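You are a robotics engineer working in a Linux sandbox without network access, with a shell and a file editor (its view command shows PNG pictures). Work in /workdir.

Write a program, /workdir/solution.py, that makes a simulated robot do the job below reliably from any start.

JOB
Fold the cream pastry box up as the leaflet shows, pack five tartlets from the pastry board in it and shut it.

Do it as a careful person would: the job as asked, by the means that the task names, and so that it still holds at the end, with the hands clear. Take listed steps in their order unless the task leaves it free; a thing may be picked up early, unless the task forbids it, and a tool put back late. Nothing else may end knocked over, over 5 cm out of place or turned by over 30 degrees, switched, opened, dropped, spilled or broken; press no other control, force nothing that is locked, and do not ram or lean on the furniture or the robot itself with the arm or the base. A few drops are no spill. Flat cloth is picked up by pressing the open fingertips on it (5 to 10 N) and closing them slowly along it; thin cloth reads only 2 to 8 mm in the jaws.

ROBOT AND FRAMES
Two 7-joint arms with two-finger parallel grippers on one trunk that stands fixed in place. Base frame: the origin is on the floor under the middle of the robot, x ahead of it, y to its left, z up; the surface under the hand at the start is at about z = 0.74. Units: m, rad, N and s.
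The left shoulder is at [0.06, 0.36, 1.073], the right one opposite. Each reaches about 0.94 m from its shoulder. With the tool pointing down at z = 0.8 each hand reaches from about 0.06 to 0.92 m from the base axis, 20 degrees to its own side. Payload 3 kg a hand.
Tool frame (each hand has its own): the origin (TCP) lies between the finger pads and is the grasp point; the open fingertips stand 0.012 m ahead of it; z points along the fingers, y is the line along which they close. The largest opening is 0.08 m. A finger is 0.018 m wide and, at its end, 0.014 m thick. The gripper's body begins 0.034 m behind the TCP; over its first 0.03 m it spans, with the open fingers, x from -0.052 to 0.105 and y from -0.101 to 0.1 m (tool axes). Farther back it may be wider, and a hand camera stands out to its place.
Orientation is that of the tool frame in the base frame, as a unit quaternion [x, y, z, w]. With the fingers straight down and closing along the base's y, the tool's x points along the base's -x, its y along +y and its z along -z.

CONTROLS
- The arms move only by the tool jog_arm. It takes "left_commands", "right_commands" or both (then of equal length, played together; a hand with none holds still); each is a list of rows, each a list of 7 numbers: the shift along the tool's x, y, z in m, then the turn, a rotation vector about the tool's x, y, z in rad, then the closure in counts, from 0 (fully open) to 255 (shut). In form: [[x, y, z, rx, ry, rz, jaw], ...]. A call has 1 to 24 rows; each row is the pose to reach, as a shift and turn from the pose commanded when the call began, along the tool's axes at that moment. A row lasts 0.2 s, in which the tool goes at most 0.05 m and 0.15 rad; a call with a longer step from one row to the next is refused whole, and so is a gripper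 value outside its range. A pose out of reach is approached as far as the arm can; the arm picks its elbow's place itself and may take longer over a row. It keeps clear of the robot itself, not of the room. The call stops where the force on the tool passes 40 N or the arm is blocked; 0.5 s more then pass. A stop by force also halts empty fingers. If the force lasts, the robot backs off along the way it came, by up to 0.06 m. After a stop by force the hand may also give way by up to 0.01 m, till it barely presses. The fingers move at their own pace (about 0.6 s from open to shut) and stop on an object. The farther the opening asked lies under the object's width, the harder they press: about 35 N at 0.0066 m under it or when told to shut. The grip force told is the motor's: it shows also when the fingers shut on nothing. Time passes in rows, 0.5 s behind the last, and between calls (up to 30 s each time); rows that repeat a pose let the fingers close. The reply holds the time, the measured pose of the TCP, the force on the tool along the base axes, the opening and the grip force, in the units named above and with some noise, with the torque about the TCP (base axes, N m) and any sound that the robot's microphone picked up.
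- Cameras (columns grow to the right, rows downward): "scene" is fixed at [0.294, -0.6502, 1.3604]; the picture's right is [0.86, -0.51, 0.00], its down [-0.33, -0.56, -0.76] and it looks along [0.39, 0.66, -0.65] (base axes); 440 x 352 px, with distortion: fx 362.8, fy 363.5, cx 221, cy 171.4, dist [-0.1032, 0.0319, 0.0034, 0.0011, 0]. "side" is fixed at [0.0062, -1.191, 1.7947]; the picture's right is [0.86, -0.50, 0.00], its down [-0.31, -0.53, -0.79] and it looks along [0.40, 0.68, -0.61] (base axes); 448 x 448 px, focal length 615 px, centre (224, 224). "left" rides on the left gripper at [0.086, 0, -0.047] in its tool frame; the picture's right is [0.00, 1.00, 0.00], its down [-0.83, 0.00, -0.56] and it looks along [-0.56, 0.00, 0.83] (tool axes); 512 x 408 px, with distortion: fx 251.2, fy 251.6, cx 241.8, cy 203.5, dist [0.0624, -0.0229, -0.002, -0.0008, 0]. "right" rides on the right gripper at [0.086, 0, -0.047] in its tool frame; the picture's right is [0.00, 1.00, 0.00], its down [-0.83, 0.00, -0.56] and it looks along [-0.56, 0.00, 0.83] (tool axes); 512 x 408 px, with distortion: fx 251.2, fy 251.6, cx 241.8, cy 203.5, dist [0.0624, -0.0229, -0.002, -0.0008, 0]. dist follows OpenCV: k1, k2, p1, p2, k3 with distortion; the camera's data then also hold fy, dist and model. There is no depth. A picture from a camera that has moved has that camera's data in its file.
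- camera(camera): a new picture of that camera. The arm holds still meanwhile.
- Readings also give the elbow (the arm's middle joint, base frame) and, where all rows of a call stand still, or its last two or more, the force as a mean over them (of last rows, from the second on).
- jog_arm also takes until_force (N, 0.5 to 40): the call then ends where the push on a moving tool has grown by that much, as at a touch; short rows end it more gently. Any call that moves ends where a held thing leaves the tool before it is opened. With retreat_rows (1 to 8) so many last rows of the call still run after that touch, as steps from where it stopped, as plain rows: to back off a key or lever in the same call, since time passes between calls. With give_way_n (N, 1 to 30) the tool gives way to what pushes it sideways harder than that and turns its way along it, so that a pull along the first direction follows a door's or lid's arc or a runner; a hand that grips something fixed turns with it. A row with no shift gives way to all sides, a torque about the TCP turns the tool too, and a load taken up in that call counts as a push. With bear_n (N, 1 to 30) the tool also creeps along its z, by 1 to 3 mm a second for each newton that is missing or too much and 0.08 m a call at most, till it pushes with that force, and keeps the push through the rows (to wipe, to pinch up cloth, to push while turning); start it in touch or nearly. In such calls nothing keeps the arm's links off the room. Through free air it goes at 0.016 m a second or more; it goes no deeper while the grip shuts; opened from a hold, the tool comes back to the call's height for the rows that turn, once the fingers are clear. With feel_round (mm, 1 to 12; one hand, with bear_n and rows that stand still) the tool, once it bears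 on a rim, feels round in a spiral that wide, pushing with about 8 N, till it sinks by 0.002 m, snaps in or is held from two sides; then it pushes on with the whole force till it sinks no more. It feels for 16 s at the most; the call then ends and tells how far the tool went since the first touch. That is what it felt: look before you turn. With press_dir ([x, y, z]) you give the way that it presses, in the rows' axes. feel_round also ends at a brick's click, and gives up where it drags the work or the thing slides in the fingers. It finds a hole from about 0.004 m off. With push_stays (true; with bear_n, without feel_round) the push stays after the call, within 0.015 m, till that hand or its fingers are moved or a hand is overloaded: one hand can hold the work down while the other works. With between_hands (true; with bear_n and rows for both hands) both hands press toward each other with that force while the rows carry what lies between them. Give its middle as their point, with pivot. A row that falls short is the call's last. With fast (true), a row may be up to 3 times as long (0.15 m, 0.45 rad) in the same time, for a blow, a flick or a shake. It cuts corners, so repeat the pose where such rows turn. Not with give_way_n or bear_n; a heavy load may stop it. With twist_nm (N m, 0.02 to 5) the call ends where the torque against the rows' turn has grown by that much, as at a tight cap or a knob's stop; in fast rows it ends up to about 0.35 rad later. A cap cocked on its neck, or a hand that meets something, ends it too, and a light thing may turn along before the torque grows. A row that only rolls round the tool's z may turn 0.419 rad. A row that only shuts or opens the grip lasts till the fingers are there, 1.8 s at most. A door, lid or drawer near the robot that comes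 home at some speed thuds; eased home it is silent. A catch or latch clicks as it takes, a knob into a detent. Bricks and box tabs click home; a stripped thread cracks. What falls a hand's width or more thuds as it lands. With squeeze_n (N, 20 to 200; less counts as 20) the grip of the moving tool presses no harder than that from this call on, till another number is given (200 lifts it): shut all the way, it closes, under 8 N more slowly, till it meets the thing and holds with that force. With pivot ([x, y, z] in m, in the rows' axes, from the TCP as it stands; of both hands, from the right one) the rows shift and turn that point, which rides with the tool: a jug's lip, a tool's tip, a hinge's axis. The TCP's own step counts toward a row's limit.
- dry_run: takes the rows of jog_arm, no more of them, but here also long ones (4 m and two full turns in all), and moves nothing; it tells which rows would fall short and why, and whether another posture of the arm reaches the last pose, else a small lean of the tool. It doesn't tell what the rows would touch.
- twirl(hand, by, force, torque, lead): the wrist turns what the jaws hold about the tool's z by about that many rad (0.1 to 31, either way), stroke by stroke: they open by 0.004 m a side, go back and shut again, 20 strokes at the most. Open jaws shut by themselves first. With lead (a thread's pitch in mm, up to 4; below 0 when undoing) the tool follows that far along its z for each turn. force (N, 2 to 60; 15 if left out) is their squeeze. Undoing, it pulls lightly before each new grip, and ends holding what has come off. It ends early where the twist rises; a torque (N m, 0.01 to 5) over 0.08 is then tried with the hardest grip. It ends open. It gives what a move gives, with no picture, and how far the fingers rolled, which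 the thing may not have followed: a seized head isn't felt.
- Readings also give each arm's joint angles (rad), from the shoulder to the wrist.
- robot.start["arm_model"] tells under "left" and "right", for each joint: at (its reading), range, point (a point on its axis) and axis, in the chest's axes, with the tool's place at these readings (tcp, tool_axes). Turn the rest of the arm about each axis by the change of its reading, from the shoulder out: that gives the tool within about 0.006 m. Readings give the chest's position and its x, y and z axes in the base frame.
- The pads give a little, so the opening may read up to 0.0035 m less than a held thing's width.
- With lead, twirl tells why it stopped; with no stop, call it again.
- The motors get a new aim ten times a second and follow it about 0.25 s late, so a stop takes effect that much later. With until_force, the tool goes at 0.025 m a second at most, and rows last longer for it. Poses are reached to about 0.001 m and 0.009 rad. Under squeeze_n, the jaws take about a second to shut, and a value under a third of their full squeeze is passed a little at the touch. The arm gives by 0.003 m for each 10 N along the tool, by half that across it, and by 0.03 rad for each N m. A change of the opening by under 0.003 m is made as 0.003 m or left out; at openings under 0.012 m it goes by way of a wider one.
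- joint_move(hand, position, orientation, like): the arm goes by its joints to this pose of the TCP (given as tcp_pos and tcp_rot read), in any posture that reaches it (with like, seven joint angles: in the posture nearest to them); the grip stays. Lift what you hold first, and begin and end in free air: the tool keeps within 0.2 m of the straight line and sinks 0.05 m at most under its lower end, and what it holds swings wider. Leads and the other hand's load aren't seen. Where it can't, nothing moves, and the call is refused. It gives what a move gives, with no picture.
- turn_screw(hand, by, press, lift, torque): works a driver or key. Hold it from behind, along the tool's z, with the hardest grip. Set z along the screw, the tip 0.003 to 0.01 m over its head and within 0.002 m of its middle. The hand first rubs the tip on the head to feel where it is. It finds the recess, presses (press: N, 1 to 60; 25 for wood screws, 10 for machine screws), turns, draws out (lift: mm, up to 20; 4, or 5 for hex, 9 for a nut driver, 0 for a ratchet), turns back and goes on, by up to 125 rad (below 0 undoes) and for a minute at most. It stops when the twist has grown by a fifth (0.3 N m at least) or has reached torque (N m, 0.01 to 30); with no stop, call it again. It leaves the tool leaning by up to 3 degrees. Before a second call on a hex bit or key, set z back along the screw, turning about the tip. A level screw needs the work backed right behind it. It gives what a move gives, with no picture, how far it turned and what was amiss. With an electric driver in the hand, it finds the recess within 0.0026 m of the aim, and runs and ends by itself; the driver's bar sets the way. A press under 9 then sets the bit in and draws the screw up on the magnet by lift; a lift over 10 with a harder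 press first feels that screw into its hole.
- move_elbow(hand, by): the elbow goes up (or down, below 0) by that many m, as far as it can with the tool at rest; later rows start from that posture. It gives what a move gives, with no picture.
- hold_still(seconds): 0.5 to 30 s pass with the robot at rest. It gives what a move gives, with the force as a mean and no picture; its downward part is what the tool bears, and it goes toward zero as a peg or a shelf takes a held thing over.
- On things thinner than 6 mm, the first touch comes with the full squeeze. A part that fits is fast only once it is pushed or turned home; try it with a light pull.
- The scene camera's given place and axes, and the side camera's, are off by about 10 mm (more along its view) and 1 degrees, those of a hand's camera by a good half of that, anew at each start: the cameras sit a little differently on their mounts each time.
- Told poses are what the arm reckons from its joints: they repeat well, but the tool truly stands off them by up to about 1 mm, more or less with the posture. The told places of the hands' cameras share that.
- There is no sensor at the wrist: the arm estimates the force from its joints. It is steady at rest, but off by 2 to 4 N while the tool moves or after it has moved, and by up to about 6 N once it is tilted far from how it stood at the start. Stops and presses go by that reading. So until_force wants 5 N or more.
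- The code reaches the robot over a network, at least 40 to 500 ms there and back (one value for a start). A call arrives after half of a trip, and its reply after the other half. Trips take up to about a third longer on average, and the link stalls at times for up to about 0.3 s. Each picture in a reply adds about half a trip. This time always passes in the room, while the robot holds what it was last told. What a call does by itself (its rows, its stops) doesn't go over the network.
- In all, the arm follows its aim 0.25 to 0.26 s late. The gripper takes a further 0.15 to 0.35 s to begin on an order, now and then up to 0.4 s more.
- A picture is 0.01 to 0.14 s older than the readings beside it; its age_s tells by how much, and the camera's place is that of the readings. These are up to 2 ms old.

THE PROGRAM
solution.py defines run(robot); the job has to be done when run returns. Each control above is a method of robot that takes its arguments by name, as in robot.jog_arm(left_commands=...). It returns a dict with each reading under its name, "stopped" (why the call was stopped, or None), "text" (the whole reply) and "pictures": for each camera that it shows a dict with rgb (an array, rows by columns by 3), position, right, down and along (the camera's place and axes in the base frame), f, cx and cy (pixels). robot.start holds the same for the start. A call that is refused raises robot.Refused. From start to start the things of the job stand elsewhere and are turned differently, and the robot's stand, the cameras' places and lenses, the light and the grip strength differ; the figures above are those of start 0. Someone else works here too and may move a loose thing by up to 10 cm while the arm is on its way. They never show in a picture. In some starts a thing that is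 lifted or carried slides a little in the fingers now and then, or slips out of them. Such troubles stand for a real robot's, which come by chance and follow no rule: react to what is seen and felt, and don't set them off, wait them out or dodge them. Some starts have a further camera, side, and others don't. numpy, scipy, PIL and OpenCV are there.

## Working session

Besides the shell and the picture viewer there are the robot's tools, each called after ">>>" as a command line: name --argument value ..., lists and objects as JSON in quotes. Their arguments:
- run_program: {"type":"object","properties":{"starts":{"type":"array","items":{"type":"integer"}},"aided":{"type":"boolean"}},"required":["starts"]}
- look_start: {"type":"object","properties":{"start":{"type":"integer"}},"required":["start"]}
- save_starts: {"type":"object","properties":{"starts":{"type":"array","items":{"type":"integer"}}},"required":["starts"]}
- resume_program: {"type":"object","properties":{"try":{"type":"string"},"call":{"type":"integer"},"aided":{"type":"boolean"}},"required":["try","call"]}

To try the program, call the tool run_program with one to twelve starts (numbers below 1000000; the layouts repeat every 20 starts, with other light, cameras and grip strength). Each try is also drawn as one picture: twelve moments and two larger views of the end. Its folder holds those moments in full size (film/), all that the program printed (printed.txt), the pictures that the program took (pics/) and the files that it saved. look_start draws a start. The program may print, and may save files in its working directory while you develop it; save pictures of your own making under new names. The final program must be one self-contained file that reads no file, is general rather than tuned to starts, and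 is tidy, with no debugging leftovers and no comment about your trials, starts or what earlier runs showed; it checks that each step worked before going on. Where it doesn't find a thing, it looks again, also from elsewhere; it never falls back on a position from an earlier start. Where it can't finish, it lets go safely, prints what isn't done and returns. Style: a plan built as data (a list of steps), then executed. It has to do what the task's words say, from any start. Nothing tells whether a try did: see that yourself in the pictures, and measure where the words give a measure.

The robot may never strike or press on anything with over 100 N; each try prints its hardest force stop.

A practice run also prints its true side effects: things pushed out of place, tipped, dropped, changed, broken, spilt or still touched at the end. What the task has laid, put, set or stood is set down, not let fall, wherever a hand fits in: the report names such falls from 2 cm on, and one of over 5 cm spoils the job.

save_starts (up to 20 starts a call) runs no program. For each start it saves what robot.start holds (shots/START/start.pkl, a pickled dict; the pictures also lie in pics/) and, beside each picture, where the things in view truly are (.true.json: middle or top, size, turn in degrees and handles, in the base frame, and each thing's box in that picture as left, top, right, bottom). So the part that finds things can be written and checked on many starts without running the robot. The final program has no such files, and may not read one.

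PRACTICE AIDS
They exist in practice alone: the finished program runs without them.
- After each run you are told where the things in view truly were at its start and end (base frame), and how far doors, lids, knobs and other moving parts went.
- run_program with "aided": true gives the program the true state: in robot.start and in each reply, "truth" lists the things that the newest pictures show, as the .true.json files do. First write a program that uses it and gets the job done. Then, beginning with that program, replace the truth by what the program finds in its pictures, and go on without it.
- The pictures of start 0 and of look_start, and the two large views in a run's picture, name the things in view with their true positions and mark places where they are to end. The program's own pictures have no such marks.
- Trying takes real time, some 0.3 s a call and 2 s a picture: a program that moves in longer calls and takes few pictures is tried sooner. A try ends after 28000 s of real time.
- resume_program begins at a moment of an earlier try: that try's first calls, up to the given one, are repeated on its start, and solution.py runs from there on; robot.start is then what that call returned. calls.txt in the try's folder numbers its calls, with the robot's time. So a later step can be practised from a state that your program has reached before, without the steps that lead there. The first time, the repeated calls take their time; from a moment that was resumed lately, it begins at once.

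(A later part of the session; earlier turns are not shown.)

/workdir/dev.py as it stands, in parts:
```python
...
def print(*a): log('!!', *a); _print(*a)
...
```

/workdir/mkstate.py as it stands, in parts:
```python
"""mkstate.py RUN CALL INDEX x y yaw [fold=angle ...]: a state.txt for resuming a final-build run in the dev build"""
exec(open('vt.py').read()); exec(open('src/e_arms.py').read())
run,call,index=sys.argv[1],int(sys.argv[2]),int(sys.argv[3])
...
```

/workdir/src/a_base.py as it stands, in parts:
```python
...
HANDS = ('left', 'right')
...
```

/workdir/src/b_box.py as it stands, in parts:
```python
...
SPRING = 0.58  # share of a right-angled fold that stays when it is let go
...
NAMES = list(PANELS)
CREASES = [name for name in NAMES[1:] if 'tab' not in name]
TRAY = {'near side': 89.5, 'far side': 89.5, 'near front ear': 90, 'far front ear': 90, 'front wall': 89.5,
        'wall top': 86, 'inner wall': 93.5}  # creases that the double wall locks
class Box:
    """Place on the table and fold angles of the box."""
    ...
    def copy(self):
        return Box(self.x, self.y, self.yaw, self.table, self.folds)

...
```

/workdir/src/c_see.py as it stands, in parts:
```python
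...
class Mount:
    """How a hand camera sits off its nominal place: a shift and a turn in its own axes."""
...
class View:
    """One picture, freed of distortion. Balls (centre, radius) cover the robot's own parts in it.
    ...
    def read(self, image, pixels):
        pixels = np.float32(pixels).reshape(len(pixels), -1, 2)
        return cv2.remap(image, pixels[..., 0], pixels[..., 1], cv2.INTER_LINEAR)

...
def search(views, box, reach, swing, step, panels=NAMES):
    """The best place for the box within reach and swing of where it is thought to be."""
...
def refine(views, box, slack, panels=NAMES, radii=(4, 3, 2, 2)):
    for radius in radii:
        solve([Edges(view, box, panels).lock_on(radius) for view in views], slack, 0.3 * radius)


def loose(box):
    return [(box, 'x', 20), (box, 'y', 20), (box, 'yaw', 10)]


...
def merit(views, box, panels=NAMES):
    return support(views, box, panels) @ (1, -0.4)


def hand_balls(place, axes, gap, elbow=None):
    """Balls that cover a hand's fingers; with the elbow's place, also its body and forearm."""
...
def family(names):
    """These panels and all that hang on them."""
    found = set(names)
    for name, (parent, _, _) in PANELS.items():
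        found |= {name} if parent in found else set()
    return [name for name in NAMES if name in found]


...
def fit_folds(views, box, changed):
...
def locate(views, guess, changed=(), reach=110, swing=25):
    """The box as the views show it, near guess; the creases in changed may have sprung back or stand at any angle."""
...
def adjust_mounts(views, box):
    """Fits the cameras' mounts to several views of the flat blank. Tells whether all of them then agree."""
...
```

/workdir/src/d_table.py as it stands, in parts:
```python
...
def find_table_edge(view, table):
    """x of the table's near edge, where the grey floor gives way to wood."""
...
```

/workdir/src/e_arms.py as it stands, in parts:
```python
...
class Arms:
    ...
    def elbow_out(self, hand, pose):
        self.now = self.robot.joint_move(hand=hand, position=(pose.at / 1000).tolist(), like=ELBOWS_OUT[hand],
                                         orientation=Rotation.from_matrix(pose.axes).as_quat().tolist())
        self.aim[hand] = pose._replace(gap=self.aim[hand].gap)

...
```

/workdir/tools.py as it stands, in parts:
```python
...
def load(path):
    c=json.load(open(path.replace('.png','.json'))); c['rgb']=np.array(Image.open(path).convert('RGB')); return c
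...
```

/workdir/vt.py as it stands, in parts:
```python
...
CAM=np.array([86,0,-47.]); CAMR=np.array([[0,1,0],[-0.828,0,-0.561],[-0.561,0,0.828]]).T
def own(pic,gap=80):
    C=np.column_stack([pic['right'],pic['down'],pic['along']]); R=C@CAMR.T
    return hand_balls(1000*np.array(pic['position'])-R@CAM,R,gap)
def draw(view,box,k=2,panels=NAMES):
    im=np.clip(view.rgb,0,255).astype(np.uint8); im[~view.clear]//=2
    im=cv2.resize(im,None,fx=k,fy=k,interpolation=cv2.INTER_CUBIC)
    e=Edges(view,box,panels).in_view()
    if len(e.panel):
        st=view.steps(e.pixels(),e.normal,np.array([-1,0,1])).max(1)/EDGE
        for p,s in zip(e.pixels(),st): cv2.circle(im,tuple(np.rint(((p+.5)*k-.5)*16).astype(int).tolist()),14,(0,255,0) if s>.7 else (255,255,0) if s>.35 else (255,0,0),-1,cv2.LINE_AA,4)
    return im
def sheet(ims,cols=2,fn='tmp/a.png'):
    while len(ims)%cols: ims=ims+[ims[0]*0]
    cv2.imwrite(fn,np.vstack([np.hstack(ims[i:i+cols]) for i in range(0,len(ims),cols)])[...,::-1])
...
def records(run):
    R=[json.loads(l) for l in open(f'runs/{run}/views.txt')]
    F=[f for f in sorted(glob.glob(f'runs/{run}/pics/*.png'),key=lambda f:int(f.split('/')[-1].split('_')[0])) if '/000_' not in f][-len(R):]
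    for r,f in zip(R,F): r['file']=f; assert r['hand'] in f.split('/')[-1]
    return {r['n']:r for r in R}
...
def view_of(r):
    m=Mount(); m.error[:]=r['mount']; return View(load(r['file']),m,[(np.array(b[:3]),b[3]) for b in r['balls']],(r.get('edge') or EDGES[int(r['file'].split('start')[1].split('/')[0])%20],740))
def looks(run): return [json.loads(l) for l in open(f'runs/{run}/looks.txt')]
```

>>> resume_program --try "068_start90" --call 366 --aided true

```text
start 90: the program ran to its end; ended at 972 s after 123 calls; force stops 0; side effects: none; picture: runs/070_start90/film.png
truly, at the start (base frame, m): cream pastry box middle [0.695, -0.199, 0.741], turned 164.0 degrees; tartlet middle [0.703, 0.296, 0.761], turned 176.0 degrees; cream pastry box inside top [0.694, -0.2, 0.743], turned 164.0 degrees; tartlet middle [0.773, 0.165, 0.761], turned -84.0 degrees; tartlet middle [0.78, 0.248, 0.761], turned -109.0 degrees; tartlet middle [0.697, 0.213, 0.761], turned -159.0 degrees; tartlet middle [0.69, 0.129, 0.761], turned -134.0 degrees; cream pastry box right back ear middle [0.552, -0.259, 0.741], turned to 0.0 degrees (shut 90.0, open 0.0); cream pastry box back wall middle [0.667, -0.293, 0.741], turned to -0.0 degrees (shut 90.0, open 0.0); cream pastry box right side middle [0.579, -0.165, 0.741], turned to 0.0 degrees (shut 90.0, open 0.0); cream pastry box right lid wing middle [0.535, -0.354, 0.741], turned to 0.0 degrees (shut 90.0, open 0.0); cream pastry box lid middle [0.641, -0.382, 0.741], turned to 0.0 degrees (shut 90.0, open 0.0); pastry board middle [0.736, 0.21, 0.746], turned 176.0 degrees; cream pastry box right front ear middle [0.607, -0.069, 0.741], turned to -0.0 degrees (shut 90.0, open 0.0); cream pastry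 box front wall middle [0.723, -0.104, 0.741], turned to -0.0 degrees (shut 90.0, open 0.0); cream pastry box left back ear middle [0.783, -0.326, 0.741], turned to 0.0 degrees (shut 90.0, open 0.0)
truly, at the end (base frame, m): cream pastry box middle [0.622, -0.08, 0.741], turned 180.0 degrees; tartlet middle [0.58, -0.121, 0.752], turned 122.0 degrees; cream pastry box inside top [0.622, -0.081, 0.743], turned 180.0 degrees; tartlet middle [0.663, -0.12, 0.752], turned 124.0 degrees; tartlet middle [0.58, -0.046, 0.752], turned -79.0 degrees; pastry board middle [0.737, 0.21, 0.746], turned 176.0 degrees; cream pastry box wall top middle [0.622, -0.009, 0.789], turned to 91.7 degrees (shut 90.0, open 0.0); cream pastry box front wall middle [0.622, -0.005, 0.766], turned to 89.4 degrees (shut 90.0, open 0.0); cream pastry box inner wall middle [0.622, -0.012, 0.766], turned to 87.4 degrees (shut 90.0, open 0.0); cream pastry box lid flap middle [0.622, -0.017, 0.769], turned to 86.8 degrees (shut 90.0, open 0.0); cream pastry box back wall middle [0.622, -0.155, 0.766], turned to 87.4 degrees (shut 90.0, open 0.0); cream pastry box right back ear middle [0.553, -0.15, 0.765], turned to 89.5 degrees (shut 90.0, open 0.0); cream pastry box left back ear middle [0.691, -0.151, 0.765], turned to 89.4 degrees (shut 90.0, open 0.0); cream pastry box lid middle [0.622, -0.087, 0.789], turned to 92.8 degrees (shut 90.0, open 0.0); cream pastry box right lid wing middle [0.53, -0.084, 0.771], turned to 91.3 degrees (shut 90.0, open 0.0); cream pastry box right side middle [0.526, -0.079, 0.766], turned to 91.3 degrees (shut 90.0, open 0.0)
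truly, parts that move: cream pastry box right back ear turns from 90 (shut) to 0 (open) degrees: 0 at the start, 0 to 91.2 on the way, 89.5 at the end; cream pastry box back wall turns from 90 (shut) to 0 (open) degrees: -0 at the start, -0 to 90.6 on the way, 87.4 at the end; cream pastry box right side turns from 90 (shut) to 0 (open) degrees: 0 at the start, 0 to 91.3 on the way, 91.3 at the end; cream pastry box right lid wing turns from 90 (shut) to 0 (open) degrees: 0 at the start, 0 to 91.9 on the way, 91.3 at the end; cream pastry box lid turns from 90 (shut) to 0 (open) degrees: 0 at the start, 0 to 92.8 on the way, 92.8 at the end; cream pastry box right front ear turns from 90 (shut) to 0 (open) degrees: -0 at the start, -0 to 89.6 on the way, 89.6 at the end; cream pastry box front wall turns from 90 (shut) to 0 (open) degrees: -0 at the start, -0 to 89.4 on the way, 89.4 at the end; cream pastry box left back ear turns from 90 (shut) to 0 (open) degrees: 0 at the start, 0 to 91.5 on the way, 89.4 at the end
pack tartlet 4: the tartlet is not in the fingers
```

```bash
cd /workdir && cut -c1-170 runs/070_start90/log.txt | head -75; tail -3 runs/070_start90/log.txt
```

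```text
#367 747s  still |(621 -86 180) NS=91 NFE=90 NBE=91 FBE=92 FW=89 WT=92 IW=87 BW=6 flap=53
#368 748s count_packed:1 l r |
  look d=(0.2 -0.6 0.2) s=0.85/289 FS=90/0 FFE=90/0 WT=86/92 IW=94/87 lid=6/0 NW=93/0 FW=93/0
  tartlets in [[42, 42], [-42, 42]] out 0 of 5 err [-1  0  0] [ 0 -1  0]
== 23 pack tartlet 3 (after call 369)
#370 752s reach_tartlet:3 l | FS=90 lid=5 NW=92 FW=92
  tartlets in [[41, 38], [-44, 37]] out 3 of 5 err [0 4 0] [2 3 0] [-1 -1  0] [-1  0  0] [1 7 4]
#372 756s reach_at_edge:2 l |(622 -86 180) FFE=90
  tartlets in [[42, 41], [-45, 39]] out 1 of 5 err [-1  1  0] [3 2 0] [ 1 -5 -1]
#374 758s reach_at_edge:7 l |
#375 760s fetch_tartlet:3 l |
#376 761s fetch_tartlet:4 l |
#377 762s fetch_tartlet:6 l g40.1/9.8 | stopped in row 4 (left hand): the held thing left the tool; the commanded pose is now the measured one
#378 765s fetch_tartlet:6 l g39.1/8.1 |
#379 766s fetch_tartlet:7 l g45.2/1.2 |
#380 769s fetch_tartlet:9 l g45.2/1.5 |(621 -86 180)
#381 770s pack:13 l g45.2/1.0 |
  look d=(0.3 0.4 0.2) s=0.82/294 WT=86/92 IW=94/87
#383 773s pack:16 l g45.2/0.8 |
#384 776s pack:18 l |
#385 778s count_packed:1 l F[4 2 1] r |
  look d=(0.6 -0.5 0.1) s=0.85/292 WT=86/92 IW=94/87
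  tartlets in [[42, 42], [-42, 42], [41, -32]] out 0 of 5 err [-1  0  0] [ 0 -2  0] [ 0 -1  0]
-- 23 ok attempts=1 
== 24 pack tartlet 4 (after call 386)
#387 783s reach_tartlet:3 l e[-0.2  1.6 -0.5] |
  tartlets in [[-44, 37], [39, 38]] out 2 of 5 err [3 3 0] [3 3 0] [-1 -1  0] [-1  0  0]
#389 786s reach_tartlet:19 l |
  tartlets in [] out 2 of 5 err [0 1 0] [-2  0  0]
#391 789s reach_tartlet:19 l |
  tartlets in [] out 1 of 5 err [-2  1  0]
#393 790s fetch_tartlet:3 l |
#394 792s fetch_tartlet:4 l |
#395 793s fetch_tartlet:6 l g40.3/10.1 | stopped in row 3 (left hand): the held thing left the tool; the commanded pose is now the measured one
#396 796s fetch_tartlet:6 l g46.0/1.2 |
#397 797s fetch_tartlet:7 l |
#398 799s holds_tartlet:5 still |
#399 800s holds_tartlet:5 still |
#400 801s holds_tartlet:5 still |
#401 802s holds_tartlet:5 still |
!! pack tartlet 4: the tartlet is not in the fingers
#402 804s let_go:2 still |
#403 806s let_go:11 l r |
#404 808s let_go:11 l r |
#405 810s let_go:11 l r |
#406 812s return_tartlet:4 l |
#407 813s holds_tartlet:5 still |
#408 814s holds_tartlet:5 still |
#409 816s holds_tartlet:5 still |
#410 817s holds_tartlet:5 still |
#411 819s return_tartlet:6 l |
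#412 822s carry_out:8 l r |
  look d=(0.9 0.2 -0.1) s=0.81/599 WT=86/92 IW=94/87
#415 826s count_packed:1 l r |
  look d=(0.3 -0.6 0.1) s=0.84/280 WT=86/92 IW=94/87
  tartlets in [[42, 42], [-42, 41], [41, -31]] out 0 of 5 err [-1  0  0] [ 1 -1  0] [ 1 -2  0]
#417 829s reach_tartlet:3 l |
  tartlets in [[42, 39], [-43, 37], [39, -36]] out 2 of 5 err [0 3 0] [2 2 0] [2 3 0] [-1 -3  0] [-1 -3  0]
#419 833s reach_tartlet:19 l |
  tartlets in [] out 2 of 5 err [-2  1  0] [0 1 0]
#421 835s reach_tartlet:19 l |
  tartlets in [] out 1 of 5 err [-1  1  0]
#423 836s fetch_tartlet:3 l |
#424 837s fetch_tartlet:4 l |
#425 839s fetch_tartlet:6 l g39.5/9.5 | stopped in row 3 (left hand): the held thing left the tool; the commanded pose is now the measured one
#426 841s fetch_tartlet:6 l g44.6/1.0 |
#427 843s fetch_tartlet:7 l g44.8/1.2 |
#428 846s fetch_tartlet:9 l g44.8/0.7 |
#429 848s pack:13 l g44.8/1.1 |
  look d=(0.3 1.2 0.1) s=0.79/278 WT=86/92 IW=94/87
#431 851s pack:16 l g44.8/1.5 |
#432 854s pack:18 l |
#433 856s count_packed:1 l r |
  look d=(0.5 -0.9 0.1) s=0.84/290 WT=86/92 IW=94/87
  tartlets in [[42, 42], [-42, 41], [-43, -29], [41, -32]] out 0 of 5 err [-1  0  0] [ 0 -1  0] [0 0 0] [ 0 -1  0]
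-- 26 ok attempts=1 BW=87 lid=93 flap=87
#489 972s stand_clear:4 l r |(622 -80 180)
END 971.9 {'NS': 91, 'FS': 90, 'NFE': 90, 'FFE': 90, 'NBE': 90, 'FBE': 89, 'FW': 91, 'WT': 92, 'IW': 87, 'BW': 87, 'lid': 93, 'flap': 87, 'NW': 91}
```

```bash
cd /workdir; cat tmp/x_grip.py; ls runs | tail -30 | tr '\n' ' '; cat runs/066*/printed.txt | head -60
```

```text
def extra(job):
    P = job.robot; A = job.arms; job.box.table = 740.
    A.elbow_out('left', job.parked('left'))
    T = sorted(P.tarts, key=lambda t: norm(t - SHOULDERS['left']))
    def say(r): return f'{r["left_finger_gap"] * 1000:.1f}/{r["left_gripper_force"]}{"!" + r["stopped"][15] if r["stopped"] else ""}'
    def call(gaps, dz=0, **kw):
        g = A.aim['left']; n = len(gaps)
        poses = [shifted(g, Z * dz * (i + 1) / n)._replace(gap=x) for i, x in enumerate(gaps)]
        r = P.r.jog_arm(left_commands=[A.row('left', p) for p in poses], **kw); A.now = r; A.aim['left'] = poses[-1]
        if r['stopped']: A.sync('left')
        return say(r)
    def still(): return say(P.r.hold_still(seconds=0.5))
    plans = (('prog', ([45] * 5, 0), ([45] * 5, 0)), ('ramp', ([57, 54, 51, 48, 45, 45], 0),), ('glide', (list(np.linspace(63, 45, 13)), -2),), ('51', ([51] * 3, 0), ([45], -1)), ('48', ([54, 51, 48, 48], 0), ([45], -1)))
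    job.move(left=shifted(job.grasp_for(T[0] - 9 * Z, []), 100 * Z))
    A.soften_grip('left')
    for k in range(3): log('PLAN air', call([66] * 4), call([45], -1), still(), call([51] * 4), call([45], 1), still(), call([48] * 4), call([45], -1), still())
    for t, (name, *calls) in zip(T, plans):
        grasp = job.grasp_for(t - 9 * Z, [u - 9 * Z for u in T])
        job.move(left=shifted(grasp, 40 * Z))
        for k in range(6):
            g = shifted(grasp, grasp.axes[:, 1] * (1.5, -1.5, 1, -1, 0, 0)[k] - calls[-1][1] * Z)
            A.via('left', [g], 15)
            log('PLAN', name, *[call(*c) for c in calls], '|', still(), still())
            call([66] * 3)
        A.via('left', [shifted(grasp, 60 * Z)], 15)
061_start67 061_start70 061_start71 061_start73 061_start74 062_start60 062_start73 063_start60 063_start65 063_start73 064_start60 064_start65 064_start73 065_start60 065_start73 065_start74 065_start77 065_start78 065_start81 066_start60 066_start73 067_start81 068_start83 068_start85 068_start87 068_start89 068_start90 068_start93 069_start90 070_start90 
```

```bash
cd /workdir && grep PLAN runs/066_start60/log.txt | cut -c1-120; echo; grep PLAN runs/066_start73/log.txt | cut -c1-120 | head -34; grep -h "fetch_tartlet:6" runs/06[1-5]*/log.txt runs/070*/log.txt | grep -o " g[0-9.]*/[0-9.]*" | tr -d ' g' | sort -n | head -40 | tr '\n' ' '
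```

```text
PLAN air 66.1/0.1 45.1/0.1 45.1/0.0 51.1/0.1 45.1/0.0 45.1/0.0 48.3/0.1 45.1/0.0 45.1/0.0
PLAN air 66.1/0.0 44.8/0.0 44.8/0.0 50.8/0.0 44.8/0.1 44.8/0.1 47.6/0.1 44.8/0.0 44.8/0.1
PLAN air 65.8/0.0 45.1/0.0 45.1/0.0 51.1/0.2 45.1/0.0 45.1/0.1 47.9/0.1 45.1/0.0 45.1/0.2
PLAN prog 43.7/2.7!3 43.7/3.3 | 43.7/2.6 43.7/3.4
PLAN prog 43.7/3.5!3 43.4/3.4 | 43.4/3.4 43.4/3.1
PLAN prog 43.4/3.6!3 43.0/3.5 | 43.0/3.8 43.0/3.5
PLAN prog 43.4/3.9!2 43.0/3.5 | 43.0/3.4 43.0/3.3
PLAN prog 43.4/3.9!2 43.0/3.5 | 43.0/3.6 43.0/3.7
PLAN prog 39.5/11.0!4 45.1/1.0 | 45.1/1.2 45.1/1.9
PLAN ramp 43.4/3.9!6 | 46.5/7.5 45.5/1.0
PLAN ramp 40.9/13.2!6 | 45.1/1.6 45.1/1.5
PLAN ramp 39.5/9.7!6 | 45.1/1.2 45.8/1.3
PLAN ramp 43.4/3.7!6 | 46.2/0.1 45.1/0.1
PLAN ramp 43.0/3.5!6 | 44.4/7.0 45.5/1.6
PLAN ramp 43.0/4.1!6 | 45.8/5.7 45.8/0.0
PLAN glide 44.8/2.6 | 44.8/1.9 44.8/2.5
PLAN glide 44.4/2.7!1 | 44.4/2.8 44.4/2.5
PLAN glide 39.9/11.3!1 | 45.1/1.1 45.5/1.5
PLAN glide 39.5/11.0!1 | 45.5/1.2 45.1/0.5
PLAN glide 39.5/9.8!1 | 44.8/5.9 46.9/7.8
PLAN glide 39.5/10.2!1 | 45.1/1.2 44.8/1.2
PLAN 51 51.1/0.1 43.4/3.8!1 | 45.1/4.1 45.5/1.3
PLAN 51 51.4/0.1 43.7/2.6!1 | 43.7/2.3 43.7/2.6
PLAN 51 51.1/0.1 43.7/2.7!1 | 43.7/2.1 43.7/1.8
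PLAN 51 50.8/0.0 39.5/9.9!1 | 45.5/1.9 44.8/0.0
PLAN 51 50.8/0.5 43.4/3.5!1 | 43.0/3.3 43.0/3.1
PLAN 51 51.1/0.1 43.7/3.3!1 | 43.4/3.0 43.4/3.1
PLAN 48 42.3/9.9!4 39.9/11.5!1 | 45.1/3.3 45.8/1.2
PLAN 48 48.3/0.5 43.7/3.5!1 | 43.7/3.9 43.7/3.5
PLAN 48 47.9/0.6!4 40.3/12.4!1 | 45.1/10.8 45.1/2.0
PLAN 48 48.3/0.6 40.3/12.6!1 | 45.1/1.6 44.8/0.9
PLAN 48 47.9/0.5!4 40.3/11.3!1 | 45.5/2.3 45.5/2.4
PLAN 48 47.9/0.7 42.3/17.4!1 | 45.1/1.1 45.1/1.2

PLAN air 65.9/0.1 46.1/0.0 46.1/0.0 51.1/0.0 46.1/0.1 46.1/0.0 49.0/0.0 45.0/0.1 45.0/0.1
PLAN air 66.2/0.0 46.1/0.1 46.1/0.1 51.1/0.0 46.1/0.1 46.1/0.0 49.0/0.1 45.0/0.1 45.0/0.1
PLAN air 66.2/0.1 46.1/0.1 46.1/0.2 51.1/0.1 46.1/0.1 46.1/0.1 49.0/0.0 45.0/0.0 45.0/0.1
PLAN prog 44.6/2.7!5 44.3/2.5 | 44.3/2.4 44.3/2.1
PLAN prog 44.6/2.8!4 44.6/2.5 | 44.6/2.7 44.6/2.8
PLAN prog 44.3/2.6!3 44.3/2.7 | 44.3/2.3 44.3/2.9
PLAN prog 44.6/2.0!5 44.6/2.4 | 44.6/2.2 44.6/1.8
PLAN prog 44.3/2.3!3 44.3/2.8 | 44.3/2.8 44.3/2.7
PLAN prog 44.6/2.5!3 44.3/2.3 | 44.3/2.3 44.3/2.0
PLAN ramp 44.6/1.8!6 | 44.6/2.2 44.6/2.3
PLAN ramp 45.0/0.0!6 | 45.4/1.0 45.4/1.0
PLAN ramp 44.3/1.7!6 | 44.3/0.8 44.3/1.5
PLAN ramp 44.3/1.5!6 | 44.3/1.0 44.3/0.9
PLAN ramp 43.9/1.3!6 | 43.9/1.7 43.9/1.4
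PLAN ramp 44.3/0.8!6 | 44.3/1.6 44.3/1.2
PLAN glide 44.3/2.5!1 | 44.3/2.2 44.3/2.8
PLAN glide 44.3/2.8!1 | 44.3/2.5 44.3/1.7
PLAN glide 43.9/2.4!1 | 43.9/1.9 43.9/2.2
PLAN glide 44.3/2.4!1 | 44.3/2.1 44.3/1.6
PLAN glide 44.3/2.4!1 | 44.3/2.4 44.3/2.5
PLAN glide 43.9/2.5!1 | 43.9/2.4 43.9/2.2
PLAN 51 50.8/0.1 38.2/12.8!1 | 45.0/1.3 45.0/1.6
PLAN 51 51.1/0.1 38.2/12.9!1 | 45.4/0.8 45.4/0.9
PLAN 51 51.1/0.1 45.0/1.1!1 | 45.0/1.4 45.0/1.2
PLAN 51 51.1/0.1 43.9/1.7!1 | 43.9/1.8 43.9/1.6
PLAN 51 50.8/0.2 43.9/1.6!1 | 43.9/2.2 43.9/0.9
PLAN 51 51.1/0.1 43.6/2.5!1 | 43.2/2.1 43.2/2.3
PLAN 48 46.4/1.5 45.7/0.7 | 45.4/2.2 45.4/2.3
PLAN 48 47.9/1.1!4 43.6/2.7!1 | 43.6/3.4 43.6/2.4
PLAN 48 47.9/0.2!4 43.6/2.7 | 43.6/2.5 43.6/2.6
PLAN 48 46.1/1.3 44.6/0.5 | 45.4/0.9 45.4/1.3
PLAN 48 48.2/0.1 44.3/1.5!1 | 44.3/1.3 44.3/1.5
PLAN 48 47.9/0.1 44.3/1.9!1 | 44.3/1.3 44.3/1.4
38.4/10.8 38.9/13.7 39.1/8.1 39.2/12.0 39.5/10.6 39.5/12.8 39.5/9.5 39.7/9.6 39.9/11.5 39.9/12.4 40.0/10.6 40.1/9.8 40.3/10.1 40.3/10.2 40.3/10.9 40.3/12.1 42.3/3.7 42.5/2.8 42.5/4.1 42.5/4.2 42.7/2.4 42.7/3.3 42.7/3.4 43.0/3.2 43.4/3.3 43.7/2.5 43.7/3.6 44.0/1.8 44.0/2.4 44.1/1.4 44.1/1.6 44.1/1.6 44.1/1.8 44.1/2.0 44.1/2.0 44.1/2.2 44.1/2.4 44.1/2.7 44.1/2.8 44.2/2.2 
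```

```bash
cd /workdir && for r in 85 87 93; do ls runs/068_start$r/pics | grep png | sort -n | sed 's/.png//g;s/_left/l/;s/_right/r/' | tr '\n' ' '; echo; echo; done
```

```text
000l 000r 000_scene 000_side 002l 003r 009r 015r 017r 027r 034r 042r 050r 052r 054r 057r 060r 065l 067l 069l 074r 079r 090l 091r 095r 105l 106r 111r 120l 121r 126r 143l 144r 147r 157l 158r 161r 171l 172r 175r 188l 189r 192r 205l 206r 209l 222l 223r 226l 238l 239r 251l 279l 280r 287l 288r 290l 291r 298l 299r 306l 307r 324l 325r 335l 336r 346l 347r 356l 357r 365l 366r 368l 370l 372l 374l 382r 387l 389l 391l 393l 401r 405l 408l 410l 412l 418l 419r 421l 423l 425l 427l 436r 440l 442l 444l 446l 454r 458l 461l 463l 465l 473r 477l 492l 514l 515r 

000l 000r 000_scene 000_side 002l 003r 009r 015r 017r 025r 033r 041r 051r 058r 061r 063r 065r 069r 074l 076l 079l 084r 089r 099l 100r 105r 120l 121r 125r 134l 135r 139r 148l 149r 153r 166l 167r 170r 183l 184r 187l 200l 201r 204l 217l 218r 229l 259l 260r 267l 268r 275l 276r 293l 294r 304l 305r 315l 316r 326l 327r 337l 338r 340l 341r 351l 352r 354l 355r 365l 366r 368l 370l 372l 374l 382r 387l 389l 391l 393l 401r 405l 407l 409l 412l 420r 424l 426l 428l 430l 439r 443l 445l 447l 449l 457r 461l 476l 498l 499r 

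000l 000r 000_scene 000_side 002l 003r 009r 015r 017r 025r 033r 041r 049r 051r 053r 056r 059r 064l 066l 068l 073r 081r 086r 096l 097r 102r 120l 121r 124r 134l 135r 139r 148l 149r 153r 166l 167r 170r 183l 184r 187l 200l 201r 204l 217l 218r 229l 265l 266r 273l 274r 276l 277r 284l 285r 292l 293r 310l 311r 321l 322r 332l 333r 342l 343r 346l 348l 350l 352l 360r 364l 366l 369l 371l 379r 383l 385l 387l 389l 397r 401l 403l 405l 407l 409l 411l 420r 424l 426l 428l 430l 437r 442l 456l 478l 479r 
```

```bash
cd /workdir && cat > fin.py <<'E'
"""offline helpers for final-build runs"""
exec(open('vt.py').read()); exec(open('src/e_arms.py').read())
class Run:
    def __init__(s,run):
        s.run=run; s.F=F=[f for f in sorted(glob.glob(f'runs/{run}/pics/*.png'),key=lambda f:int(f.split('/')[-1].split('_')[0])) if '/000_' not in f]
        hands=''.join(f.split('_')[-1][0] for f in F); i=hands.index('rrrlll',2); s.M={h:Mount() for h in HANDS}; s.edge=None
        s.edge=find_table_edge(s.V([f for f in F[:2] if 'right' in f][0]),740)
        box=locate([s.V(F[i-1])],Box(560,-180,180,740),reach=150,swing=20); adjust_mounts([s.V(f) for f in F[i:i+6]],box)
    def file(s,n): return glob.glob(f'runs/{s.run}/pics/{n:03d}_*.png')[0]
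    def V(s,f,other=None):
        if isinstance(f,int): f=s.file(f)
        p=load(f); balls=own(p)
        if other:
            q=load(s.file(other)); C=np.column_stack([q['right'],q['down'],q['along']]); R=C@CAMR.T; at=1000*np.array(q['position'])-R@CAM
            balls+=hand_balls(at,R,80,at-400*R[:,2])
        return View(p,s.M[f.split('_')[-1][:-4]],balls,s.edge and (s.edge,740))
    def pair(s,n): return [s.V(n,n+1),s.V(n+1,n)]
def say(b): return f'({b.x:.0f} {b.y:.0f} {b.yaw:.0f}) '+' '.join(f"{''.join(w[0] for w in n.split()).upper() if ' ' in n else n}={b.folds[n]:.0f}" for n in CREASES)
E
cat > v22.py <<'E'
exec(open('fin.py').read())
DW={'near side':90,'far side':90,'front wall':90,'wall top':90,'inner wall':90}
ims=[]
for run,ns in (('068_start85',(279,287,290,298)),('068_start93',(265,273,276,284))):
    R=Run(run); g=Box(R.edge+80,-120,180,740); g.folds.update(TRAY); g.folds.update({'near back ear':90,'far back ear':90})
    g=locate(R.pair(ns[0]),g); print(run,say(g))
    for n in ns:
        h=g.copy(); h.folds.update(DW); vs=R.pair(n); b=locate(vs,h,list(DW),122,25); print(n,say(b),merit(vs,b).round(),'| tray',merit(vs,locate(vs,g)).round())
        if n==ns[1]: ims+=[draw(v,b,k=1) for v in vs]
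sheet(ims)
E
python3 v22.py
```

```text
068_start85 (601 -115 179) NS=90 FS=90 NFE=90 FFE=90 NBE=90 FBE=90 FW=90 WT=86 IW=94 BW=0 lid=0 flap=0 NW=0 FW=0
279 (602 -115 179) NS=85 FS=91 NFE=90 FFE=90 NBE=90 FBE=92 FW=93 WT=111 IW=78 BW=0 lid=0 flap=0 NW=0 FW=0 318.0 | tray 318.0
287 (602 -116 179) NS=86 FS=91 NFE=90 FFE=93 NBE=90 FBE=92 FW=67 WT=95 IW=53 BW=0 lid=0 flap=0 NW=0 FW=0 320.0 | tray 316.0
290 (601 -115 179) NS=86 FS=89 NFE=90 FFE=93 NBE=87 FBE=90 FW=90 WT=99 IW=90 BW=0 lid=0 flap=0 NW=0 FW=0 284.0 | tray 283.0
298 (601 -116 179) NS=86 FS=90 NFE=84 FFE=93 NBE=90 FBE=92 FW=89 WT=98 IW=90 BW=0 lid=0 flap=0 NW=0 FW=0 326.0 | tray 319.0
068_start93 (538 -109 179) NS=90 FS=90 NFE=90 FFE=90 NBE=93 FBE=91 FW=90 WT=86 IW=94 BW=0 lid=0 flap=0 NW=0 FW=0
265 (539 -109 179) NS=87 FS=90 NFE=90 FFE=87 NBE=90 FBE=91 FW=88 WT=99 IW=90 BW=0 lid=0 flap=0 NW=0 FW=0 333.0 | tray 315.0
273 (539 -109 179) NS=89 FS=90 NFE=84 FFE=93 NBE=93 FBE=91 FW=87 WT=99 IW=90 BW=0 lid=0 flap=0 NW=0 FW=0 325.0 | tray 319.0
276 (539 -109 179) NS=89 FS=90 NFE=90 FFE=93 NBE=93 FBE=91 FW=87 WT=99 IW=90 BW=0 lid=0 flap=0 NW=0 FW=0 334.0 | tray 315.0
284 (539 -109 179) NS=88 FS=90 NFE=90 FFE=93 NBE=93 FBE=91 FW=89 WT=99 IW=90 BW=0 lid=0 flap=0 NW=0 FW=0 323.0 | tray 307.0
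```

View /workdir/tmp/a.png

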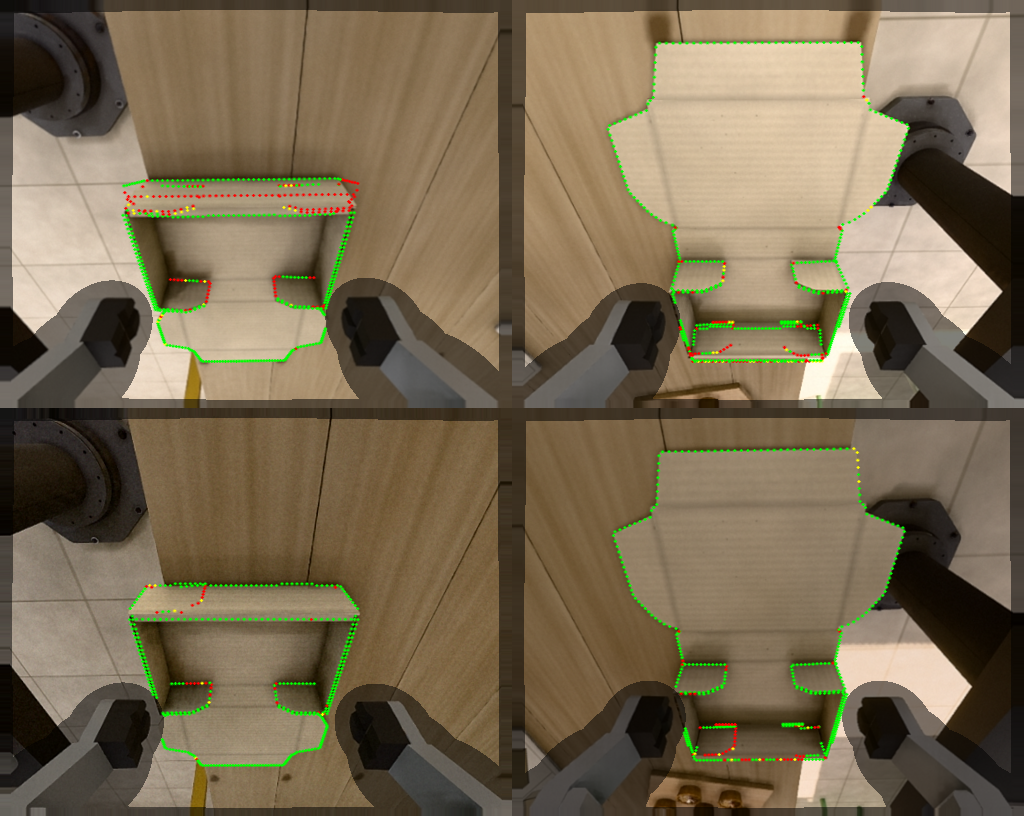

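```bash
cd /workdir && cat > v23.py <<'E'
exec(open('vt.py').read())
import os
def both(views,guess,changed):
    steady=[n for n in NAMES if n not in family(changed)]; gs=[guess,guess.copy()]; gs[1].folds.update({n:SPRING*guess.folds[n] for n in changed}); out=[]
    for g in gs:
        b=search(views,g,15,5,3,steady); refine(views,b,loose(b),steady); out.append(fit_folds(views,b,changed))
    return out
def f(b,ch): return '/'.join(f'{b.folds[n]:.0f}' for n in ch[-3:])
for run in sys.argv[1:]:
    run=os.path.basename(run)
    try: R=records(run); L=looks(run)
    except Exception as e: print(run,e); continue
    for l in L:
        ch=l['changed']
        if len(ch)<3 or not l['views'] or not l['true']: continue
        vs=[view_of(R[n]) for n in l['views']]; g=Box(**l['guess']); T=Box(**l['true']); g.x,g.y,g.yaw=T.x,T.y,T.yaw
        a,b=both(vs,g,ch); ma,mb=merit(vs,a),merit(vs,b)
        print(run,l['step'][:10],'true',f(T,ch),'| guess',f(g,ch),'A',f(a,ch),'B',f(b,ch),f'{ma:.0f} {mb-ma:+.0f}',flush=True)
E
(python3 v23.py runs/058_start49 runs/059* runs/061* > tmp/o1.txt &  python3 v23.py runs/065* runs/060* runs/057_start4[14] runs/058_start{68,55,46,59} > tmp/o2.txt; wait); cat tmp/o1.txt tmp/o2.txt
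```

```text
058_start49 raise the  true 90/70/105 | guess 90/90/90 A 84/99/90 B 66/95/52 323 +7
058_start49 raise the  true 90/70/105 | guess 66/95/52 A 74/93/52 B 88/111/30 301 -40
058_start49 raise the  true 52/54/59 | guess 99/93/52 A 105/66/52 B 48/83/30 268 +79
058_start49 raise the  true 52/54/59 | guess 48/83/29 A 50/81/31 B 87/48/18 349 -70
059_start42 raise the  true 52/58/38 | guess 90/90/90 A 52/75/22 B 53/44/50 344 -22
059_start42 raise the  true 52/58/38 | guess 52/75/22 A 51/74/21 B 54/95/82 313 -62
059_start42 raise the  true 90/81/98 | guess 90/90/90 A 86/100/90 B 88/53/99 317 -18
059_start42 press the  true 89/87/92 | guess 90/90/90 A 86/100/90 B 89/71/103 307 +3
059_start42 shut the l true 87/93/87 | guess 90/90/86 A 89/92/76 B 104/64/54 226 -117
059_start49 raise the  true 90/77/102 | guess 90/90/90 A 85/100/90 B 93/18/51 329 -14
059_start49 press the  true 89/83/96 | guess 90/90/90 A 85/100/90 B 85/77/102 332 +8
059_start49 shut the l true 54/52/43 | guess 90/90/86 A 101/74/89 B 51/51/46 128 +93
059_start49 shut the l true 54/52/43 | guess 51/51/46 A 51/51/45 B 66/30/68 212 -57
059_start49 shut the l true 87/92/87 | guess 90/90/86 A 89/92/77 B 111/50/66 228 -122
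059_start56 raise the  true 90/81/98 | guess 90/90/90 A 92/99/91 B 90/70/104 281 +7
059_start56 press the  true 89/87/92 | guess 90/90/90 A 87/99/90 B 70/94/55 292 -30
059_start56 shut the l true 54/51/44 | guess 90/90/86 A 100/78/91 B 52/53/38 87 +92
059_start56 shut the l true 54/51/44 | guess 52/53/38 A 51/52/43 B 67/29/17 179 -59
059_start56 shut the l true 87/92/88 | guess 90/90/86 A 88/91/76 B 88/82/49 223 -72
059_start72 raise the  true 52/55/38 | guess 90/90/90 A 57/4/88 B 52/51/45 300 +13
059_start72 raise the  true 52/55/38 | guess 52/51/45 A 51/51/41 B 85/30/90 299 -67
059_start72 raise the  true 90/76/102 | guess 90/90/90 A 88/99/90 B 66/95/52 305 -20
059_start72 press the  true 90/81/98 | guess 90/90/90 A 86/100/90 B 89/76/103 304 -6
061_start60 raise the  true 90/80/99 | guess 90/90/90 A 87/99/90 B 94/109/77 327 -33
061_start60 press the  true 89/94/85 | guess 90/90/90 A 87/99/90 B 89/73/106 310 +1
061_start63 raise the  true 90/81/98 | guess 90/90/90 A 91/99/91 B 90/72/105 328 +11
061_start63 press the  true 89/92/87 | guess 90/90/90 A 90/99/91 B 89/71/103 329 +3
061_start63 shut the l true 87/93/87 | guess 90/90/86 A 88/92/76 B 106/60/63 217 -125
061_start65 raise the  true 90/80/99 | guess 90/90/90 A 88/99/90 B 88/72/104 333 -25
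061_start65 press the  true 89/90/89 | guess 90/90/90 A 89/100/91 B 87/71/67 317 -17
061_start65 shut the l true 87/93/86 | guess 90/90/86 A 88/92/76 B 90/84/51 225 -50
061_start67 raise the  true 90/77/102 | guess 90/90/90 A 90/99/91 B 93/109/77 330 -9
061_start67 press the  true 89/90/89 | guess 90/90/90 A 91/99/91 B 93/110/78 337 -2
061_start67 shut the l true 87/93/87 | guess 90/90/86 A 88/92/77 B 91/83/48 218 -84
061_start70 raise the  true 90/78/101 | guess 90/90/90 A 87/99/90 B 91/55/113 315 -7
061_start70 press the  true 89/90/89 | guess 90/90/90 A 91/99/91 B 92/109/77 328 -24
061_start70 shut the l true 87/93/87 | guess 90/90/86 A 89/92/76 B 90/83/21 217 -56
061_start71 raise the  true 90/79/100 | guess 90/90/90 A 91/99/91 B 89/62/77 330 -18
061_start71 press the  true 89/93/86 | guess 90/90/90 A 90/99/91 B 89/74/99 352 -19
061_start71 shut the l true 87/93/87 | guess 90/90/86 A 89/92/77 B 89/84/44 229 -77
061_start73 raise the  true 90/77/102 | guess 90/90/90 A 85/100/90 B 89/63/111 286 +19
061_start73 press the  true 89/90/90 | guess 90/90/90 A 90/98/90 B 88/72/105 308 +11
061_start73 shut the l true 87/92/87 | guess 90/90/86 A 88/92/76 B 112/47/56 217 -107
061_start74 raise the  true 90/78/101 | guess 90/90/90 A 88/99/90 B 92/93/97 316 -10
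061_start74 press the  true 89/90/90 | guess 90/90/90 A 92/99/90 B 90/57/111 316 -9
061_start74 shut the l true 87/88/90 | guess 90/90/86 A 84/90/50 B 101/68/54 174 -71
061_start74 shut the l true 87/88/90 | guess 84/90/50 A 87/89/46 B 102/67/57 179 -65
061_start74 shut the l true 87/88/90 | guess 90/90/86 A 88/86/67 B 101/68/54 191 -89
065_start60 raise the  true 90/80/99 | guess 90/90/90 A 92/99/91 B 93/111/78 307 -12
065_start60 press the  true 89/92/87 | guess 90/90/90 A 87/99/90 B 89/72/104 300 -3
065_start60 shut the l true 87/92/88 | guess 90/90/86 A 89/91/76 B 102/50/49 226 -96
065_start73 raise the  true 90/76/103 | guess 90/90/90 A 86/99/89 B 90/53/100 304 +4
065_start73 press the  true 89/90/90 | guess 90/90/90 A 86/100/90 B 88/72/104 282 +9
065_start73 shut the l true 87/93/87 | guess 90/90/86 A 88/93/76 B 112/47/55 211 -125
065_start74 raise the  true 90/79/100 | guess 90/90/90 A 87/99/90 B 90/58/113 303 +0
065_start74 press the  true 89/92/88 | guess 90/90/90 A 91/99/90 B 89/58/112 299 +4
065_start74 shut the l true 87/92/88 | guess 90/90/86 A 89/92/76 B 89/89/73 224 -20
065_start77 raise the  true 90/80/99 | guess 90/90/90 A 87/100/90 B 88/72/105 318 +15
065_start77 press the  true 89/93/86 | guess 90/90/90 A 89/99/91 B 88/71/103 326 -5
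065_start77 shut the l true 87/93/86 | guess 90/90/86 A 89/93/67 B 101/49/42 229 -130
065_start78 raise the  true 90/80/99 | guess 90/90/90 A 88/99/90 B 94/110/75 354 -32
065_start78 press the  true 89/94/85 | guess 90/90/90 A 90/100/90 B 102/7/100 356 -47
065_start78 shut the l true 87/93/87 | guess 90/90/86 A 89/92/77 B 112/51/63 216 -123
065_start81 raise the  true 90/80/99 | guess 90/90/90 A 91/99/91 B 93/110/75 313 -16
065_start81 press the  true 89/92/87 | guess 90/90/90 A 87/99/90 B 67/96/51 335 -50
065_start81 shut the l true 87/90/89 | guess 90/90/86 A 88/89/72 B 101/52/42 207 -86
060_start72 press the  true 89/88/91 | guess 90/90/90 A 89/99/90 B 66/98/50 289 +0
060_start72 shut the l true 87/92/87 | guess 90/90/86 A 89/92/77 B 89/89/77 226 -35
057_start41 raise the  true 90/77/102 | guess 90/85/92 A 87/97/94 B 94/111/78 290 -22
057_start41 press the  true 89/86/93 | guess 90/85/92 A 86/91/99 B 94/110/78 280 +9
057_start44 raise the  true 90/80/99 | guess 90/85/92 A 90/84/105 B 93/111/78 349 -23
057_start44 press the  true 89/86/93 | guess 90/85/92 A 89/81/108 B 70/96/51 347 -29
058_start68 raise the  true 90/80/100 | guess 90/90/90 A 90/99/90 B 90/66/110 340 -22
058_start68 press the  true 89/86/93 | guess 90/90/90 A 88/99/90 B 92/51/54 336 -25
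058_start55 raise the  true 90/77/102 | guess 90/90/90 A 87/99/90 B 90/72/105 318 +9
058_start55 press the  true 89/84/95 | guess 90/90/90 A 86/99/90 B 89/58/112 315 +0
058_start46 raise the  true 90/80/99 | guess 90/90/90 A 90/99/90 B 90/68/109 335 -12
058_start46 press the  true 89/86/93 | guess 90/90/90 A 91/99/90 B 94/51/51 331 -28
058_start59 raise the  true 90/79/100 | guess 90/90/90 A 87/100/90 B 90/73/103 303 +6
058_start59 press the  true 89/86/93 | guess 90/90/90 A 91/99/91 B 89/66/111 304 +8
```

```bash
cd /workdir && grep -n "def locate" -A18 src/c_see.py; grep -n SPRING src/*.py; cat > v24.py <<'E'
exec(open('fin.py').read())
R=Run('068_start87'); g=Box(579,-80,180,740); g.folds.update(TRAY); g.folds.update({'near back ear':90,'far back ear':90,'back wall':6,'lid':6,'near wing':90,'far wing':90,'flap':53})
ims=[]
for n in (326,337,340,351,354,365):
    vs=R.pair(n); b=locate(vs,g,['flap']); print(n,say(b),merit(vs,b).round())
    c=b.copy(); out=[]
    for a in range(40,90,4): c.folds['flap']=a; out.append(int(merit(vs,c,['flap'])))
    print('   ',out)
    if n in (326,337,354): ims+=[draw(v,b,k=1) for v in vs]
sheet(ims)
E
python3 v24.py; grep -n "" runs/068_start87/calls.txt | sed -n 272,312p | cut -d: -f2 | tr '\n' ';'
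```

```text
315:def locate(views, guess, changed=(), reach=110, swing=25):
316-    """The box as the views show it, near guess; the creases in changed may have sprung back or stand at any angle."""
317-    steady = [name for name in NAMES if name not in family(changed)]
318-    guesses, boxes = [guess], []
319-    if len(changed) > 1:
320-        guesses.append(guess.copy())
321-        guesses[1].folds.update({name: SPRING * guess.folds[name] for name in changed})
322-    for guess in guesses:
323-        rough = search(views, guess, reach, swing, 9, steady)
324-        places = [search(views, box, 15, 5, 3, steady) for box in (guess, rough)]
325-        for box in places:
326-            refine(views, box, loose(box), steady)
327-        boxes.append(fit_folds(views, max(places, key=lambda box: merit(views, box, steady)), changed))
328-    return max(boxes, key=lambda box: merit(views, box))
329-
330-
331-def shown(views, box):
332-    found, expected = support(views, box)
333-    return found > 0.45 * expected and found > 40
src/b_box.py:10:SPRING = 0.58  # share of a right-angled fold that stays when it is let go
src/c_see.py:321:        guesses[1].folds.update({name: SPRING * guess.folds[name] for name in changed})
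326 (580 -74 181) NS=90 FS=90 NFE=90 FFE=90 NBE=90 FBE=96 FW=90 WT=86 IW=94 BW=6 lid=6 flap=36 NW=99 FW=91 137.0
    [-6, -9, -12, -11, -10, -9, 5, 3, -20, -30, -32, -27, -34]
337 (575 -74 184) NS=90 FS=90 NFE=90 FFE=90 NBE=96 FBE=90 FW=90 WT=86 IW=94 BW=6 lid=6 flap=70 NW=90 FW=102 112.0
    [-22, -20, -2, -1, -12, -15, -11, -1, 2, -27, -29, -37, -41]
340 (580 -71 181) NS=90 FS=90 NFE=90 FFE=90 NBE=89 FBE=93 FW=90 WT=86 IW=94 BW=3 lid=6 flap=75 NW=96 FW=87 137.0
    [-16, -25, -17, 5, -9, -20, -17, -9, -3, -7, -19, -14, -16]
351 (581 -74 180) NS=90 FS=90 NFE=90 FFE=90 NBE=90 FBE=96 FW=90 WT=86 IW=94 BW=6 lid=6 flap=52 NW=102 FW=90 121.0
    [-22, -22, -15, 3, 2, -11, -14, 3, 9, -13, -24, -31, -36]
354 (575 -73 184) NS=90 FS=90 NFE=90 FFE=90 NBE=93 FBE=90 FW=90 WT=86 IW=94 BW=6 lid=6 flap=51 NW=90 FW=96 100.0
    [-28, -23, -8, 3, -9, -16, -8, 0, -1, -28, -31, -35, -37]
365 (580 -73 180) NS=90 FS=90 NFE=90 FFE=90 NBE=90 FBE=96 FW=90 WT=86 IW=94 BW=6 lid=6 flap=55 NW=102 FW=90 113.0
    [-26, -22, -19, 0, 11, -4, 1, 3, 8, -21, -28, -29, -36]
272 574.7 s jog_arm;273 577.4 s jog_arm;274 580.4 s jog_arm;275 582.0 s hold_still;276 583.5 s jog_arm;277 585.4 s jog_arm;278 587.6 s jog_arm;279 590.1 s jog_arm;280 590.2 s camera;281 590.5 s camera;282 594.1 s jog_arm;283 596.6 s jog_arm;284 599.3 s jog_arm;285 602.4 s jog_arm;286 607.0 s hold_still;287 608.9 s jog_arm;288 610.8 s jog_arm;289 614.2 s jog_arm;290 614.4 s camera;291 614.7 s camera;292 616.9 s jog_arm;293 617.0 s camera;294 617.3 s camera;295 621.0 s jog_arm;296 623.5 s jog_arm;297 626.1 s jog_arm;298 629.2 s jog_arm;299 633.8 s hold_still;300 635.7 s jog_arm;301 637.6 s jog_arm;302 640.4 s jog_arm;303 640.6 s camera;304 640.9 s camera;305 643.9 s jog_arm;306 644.0 s camera;307 644.3 s camera;308 648.0 s jog_arm;309 650.5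 s jog_arm;310 653.2 s jog_arm;311 656.2 s jog_arm;312 660.9 s hold_still;
```

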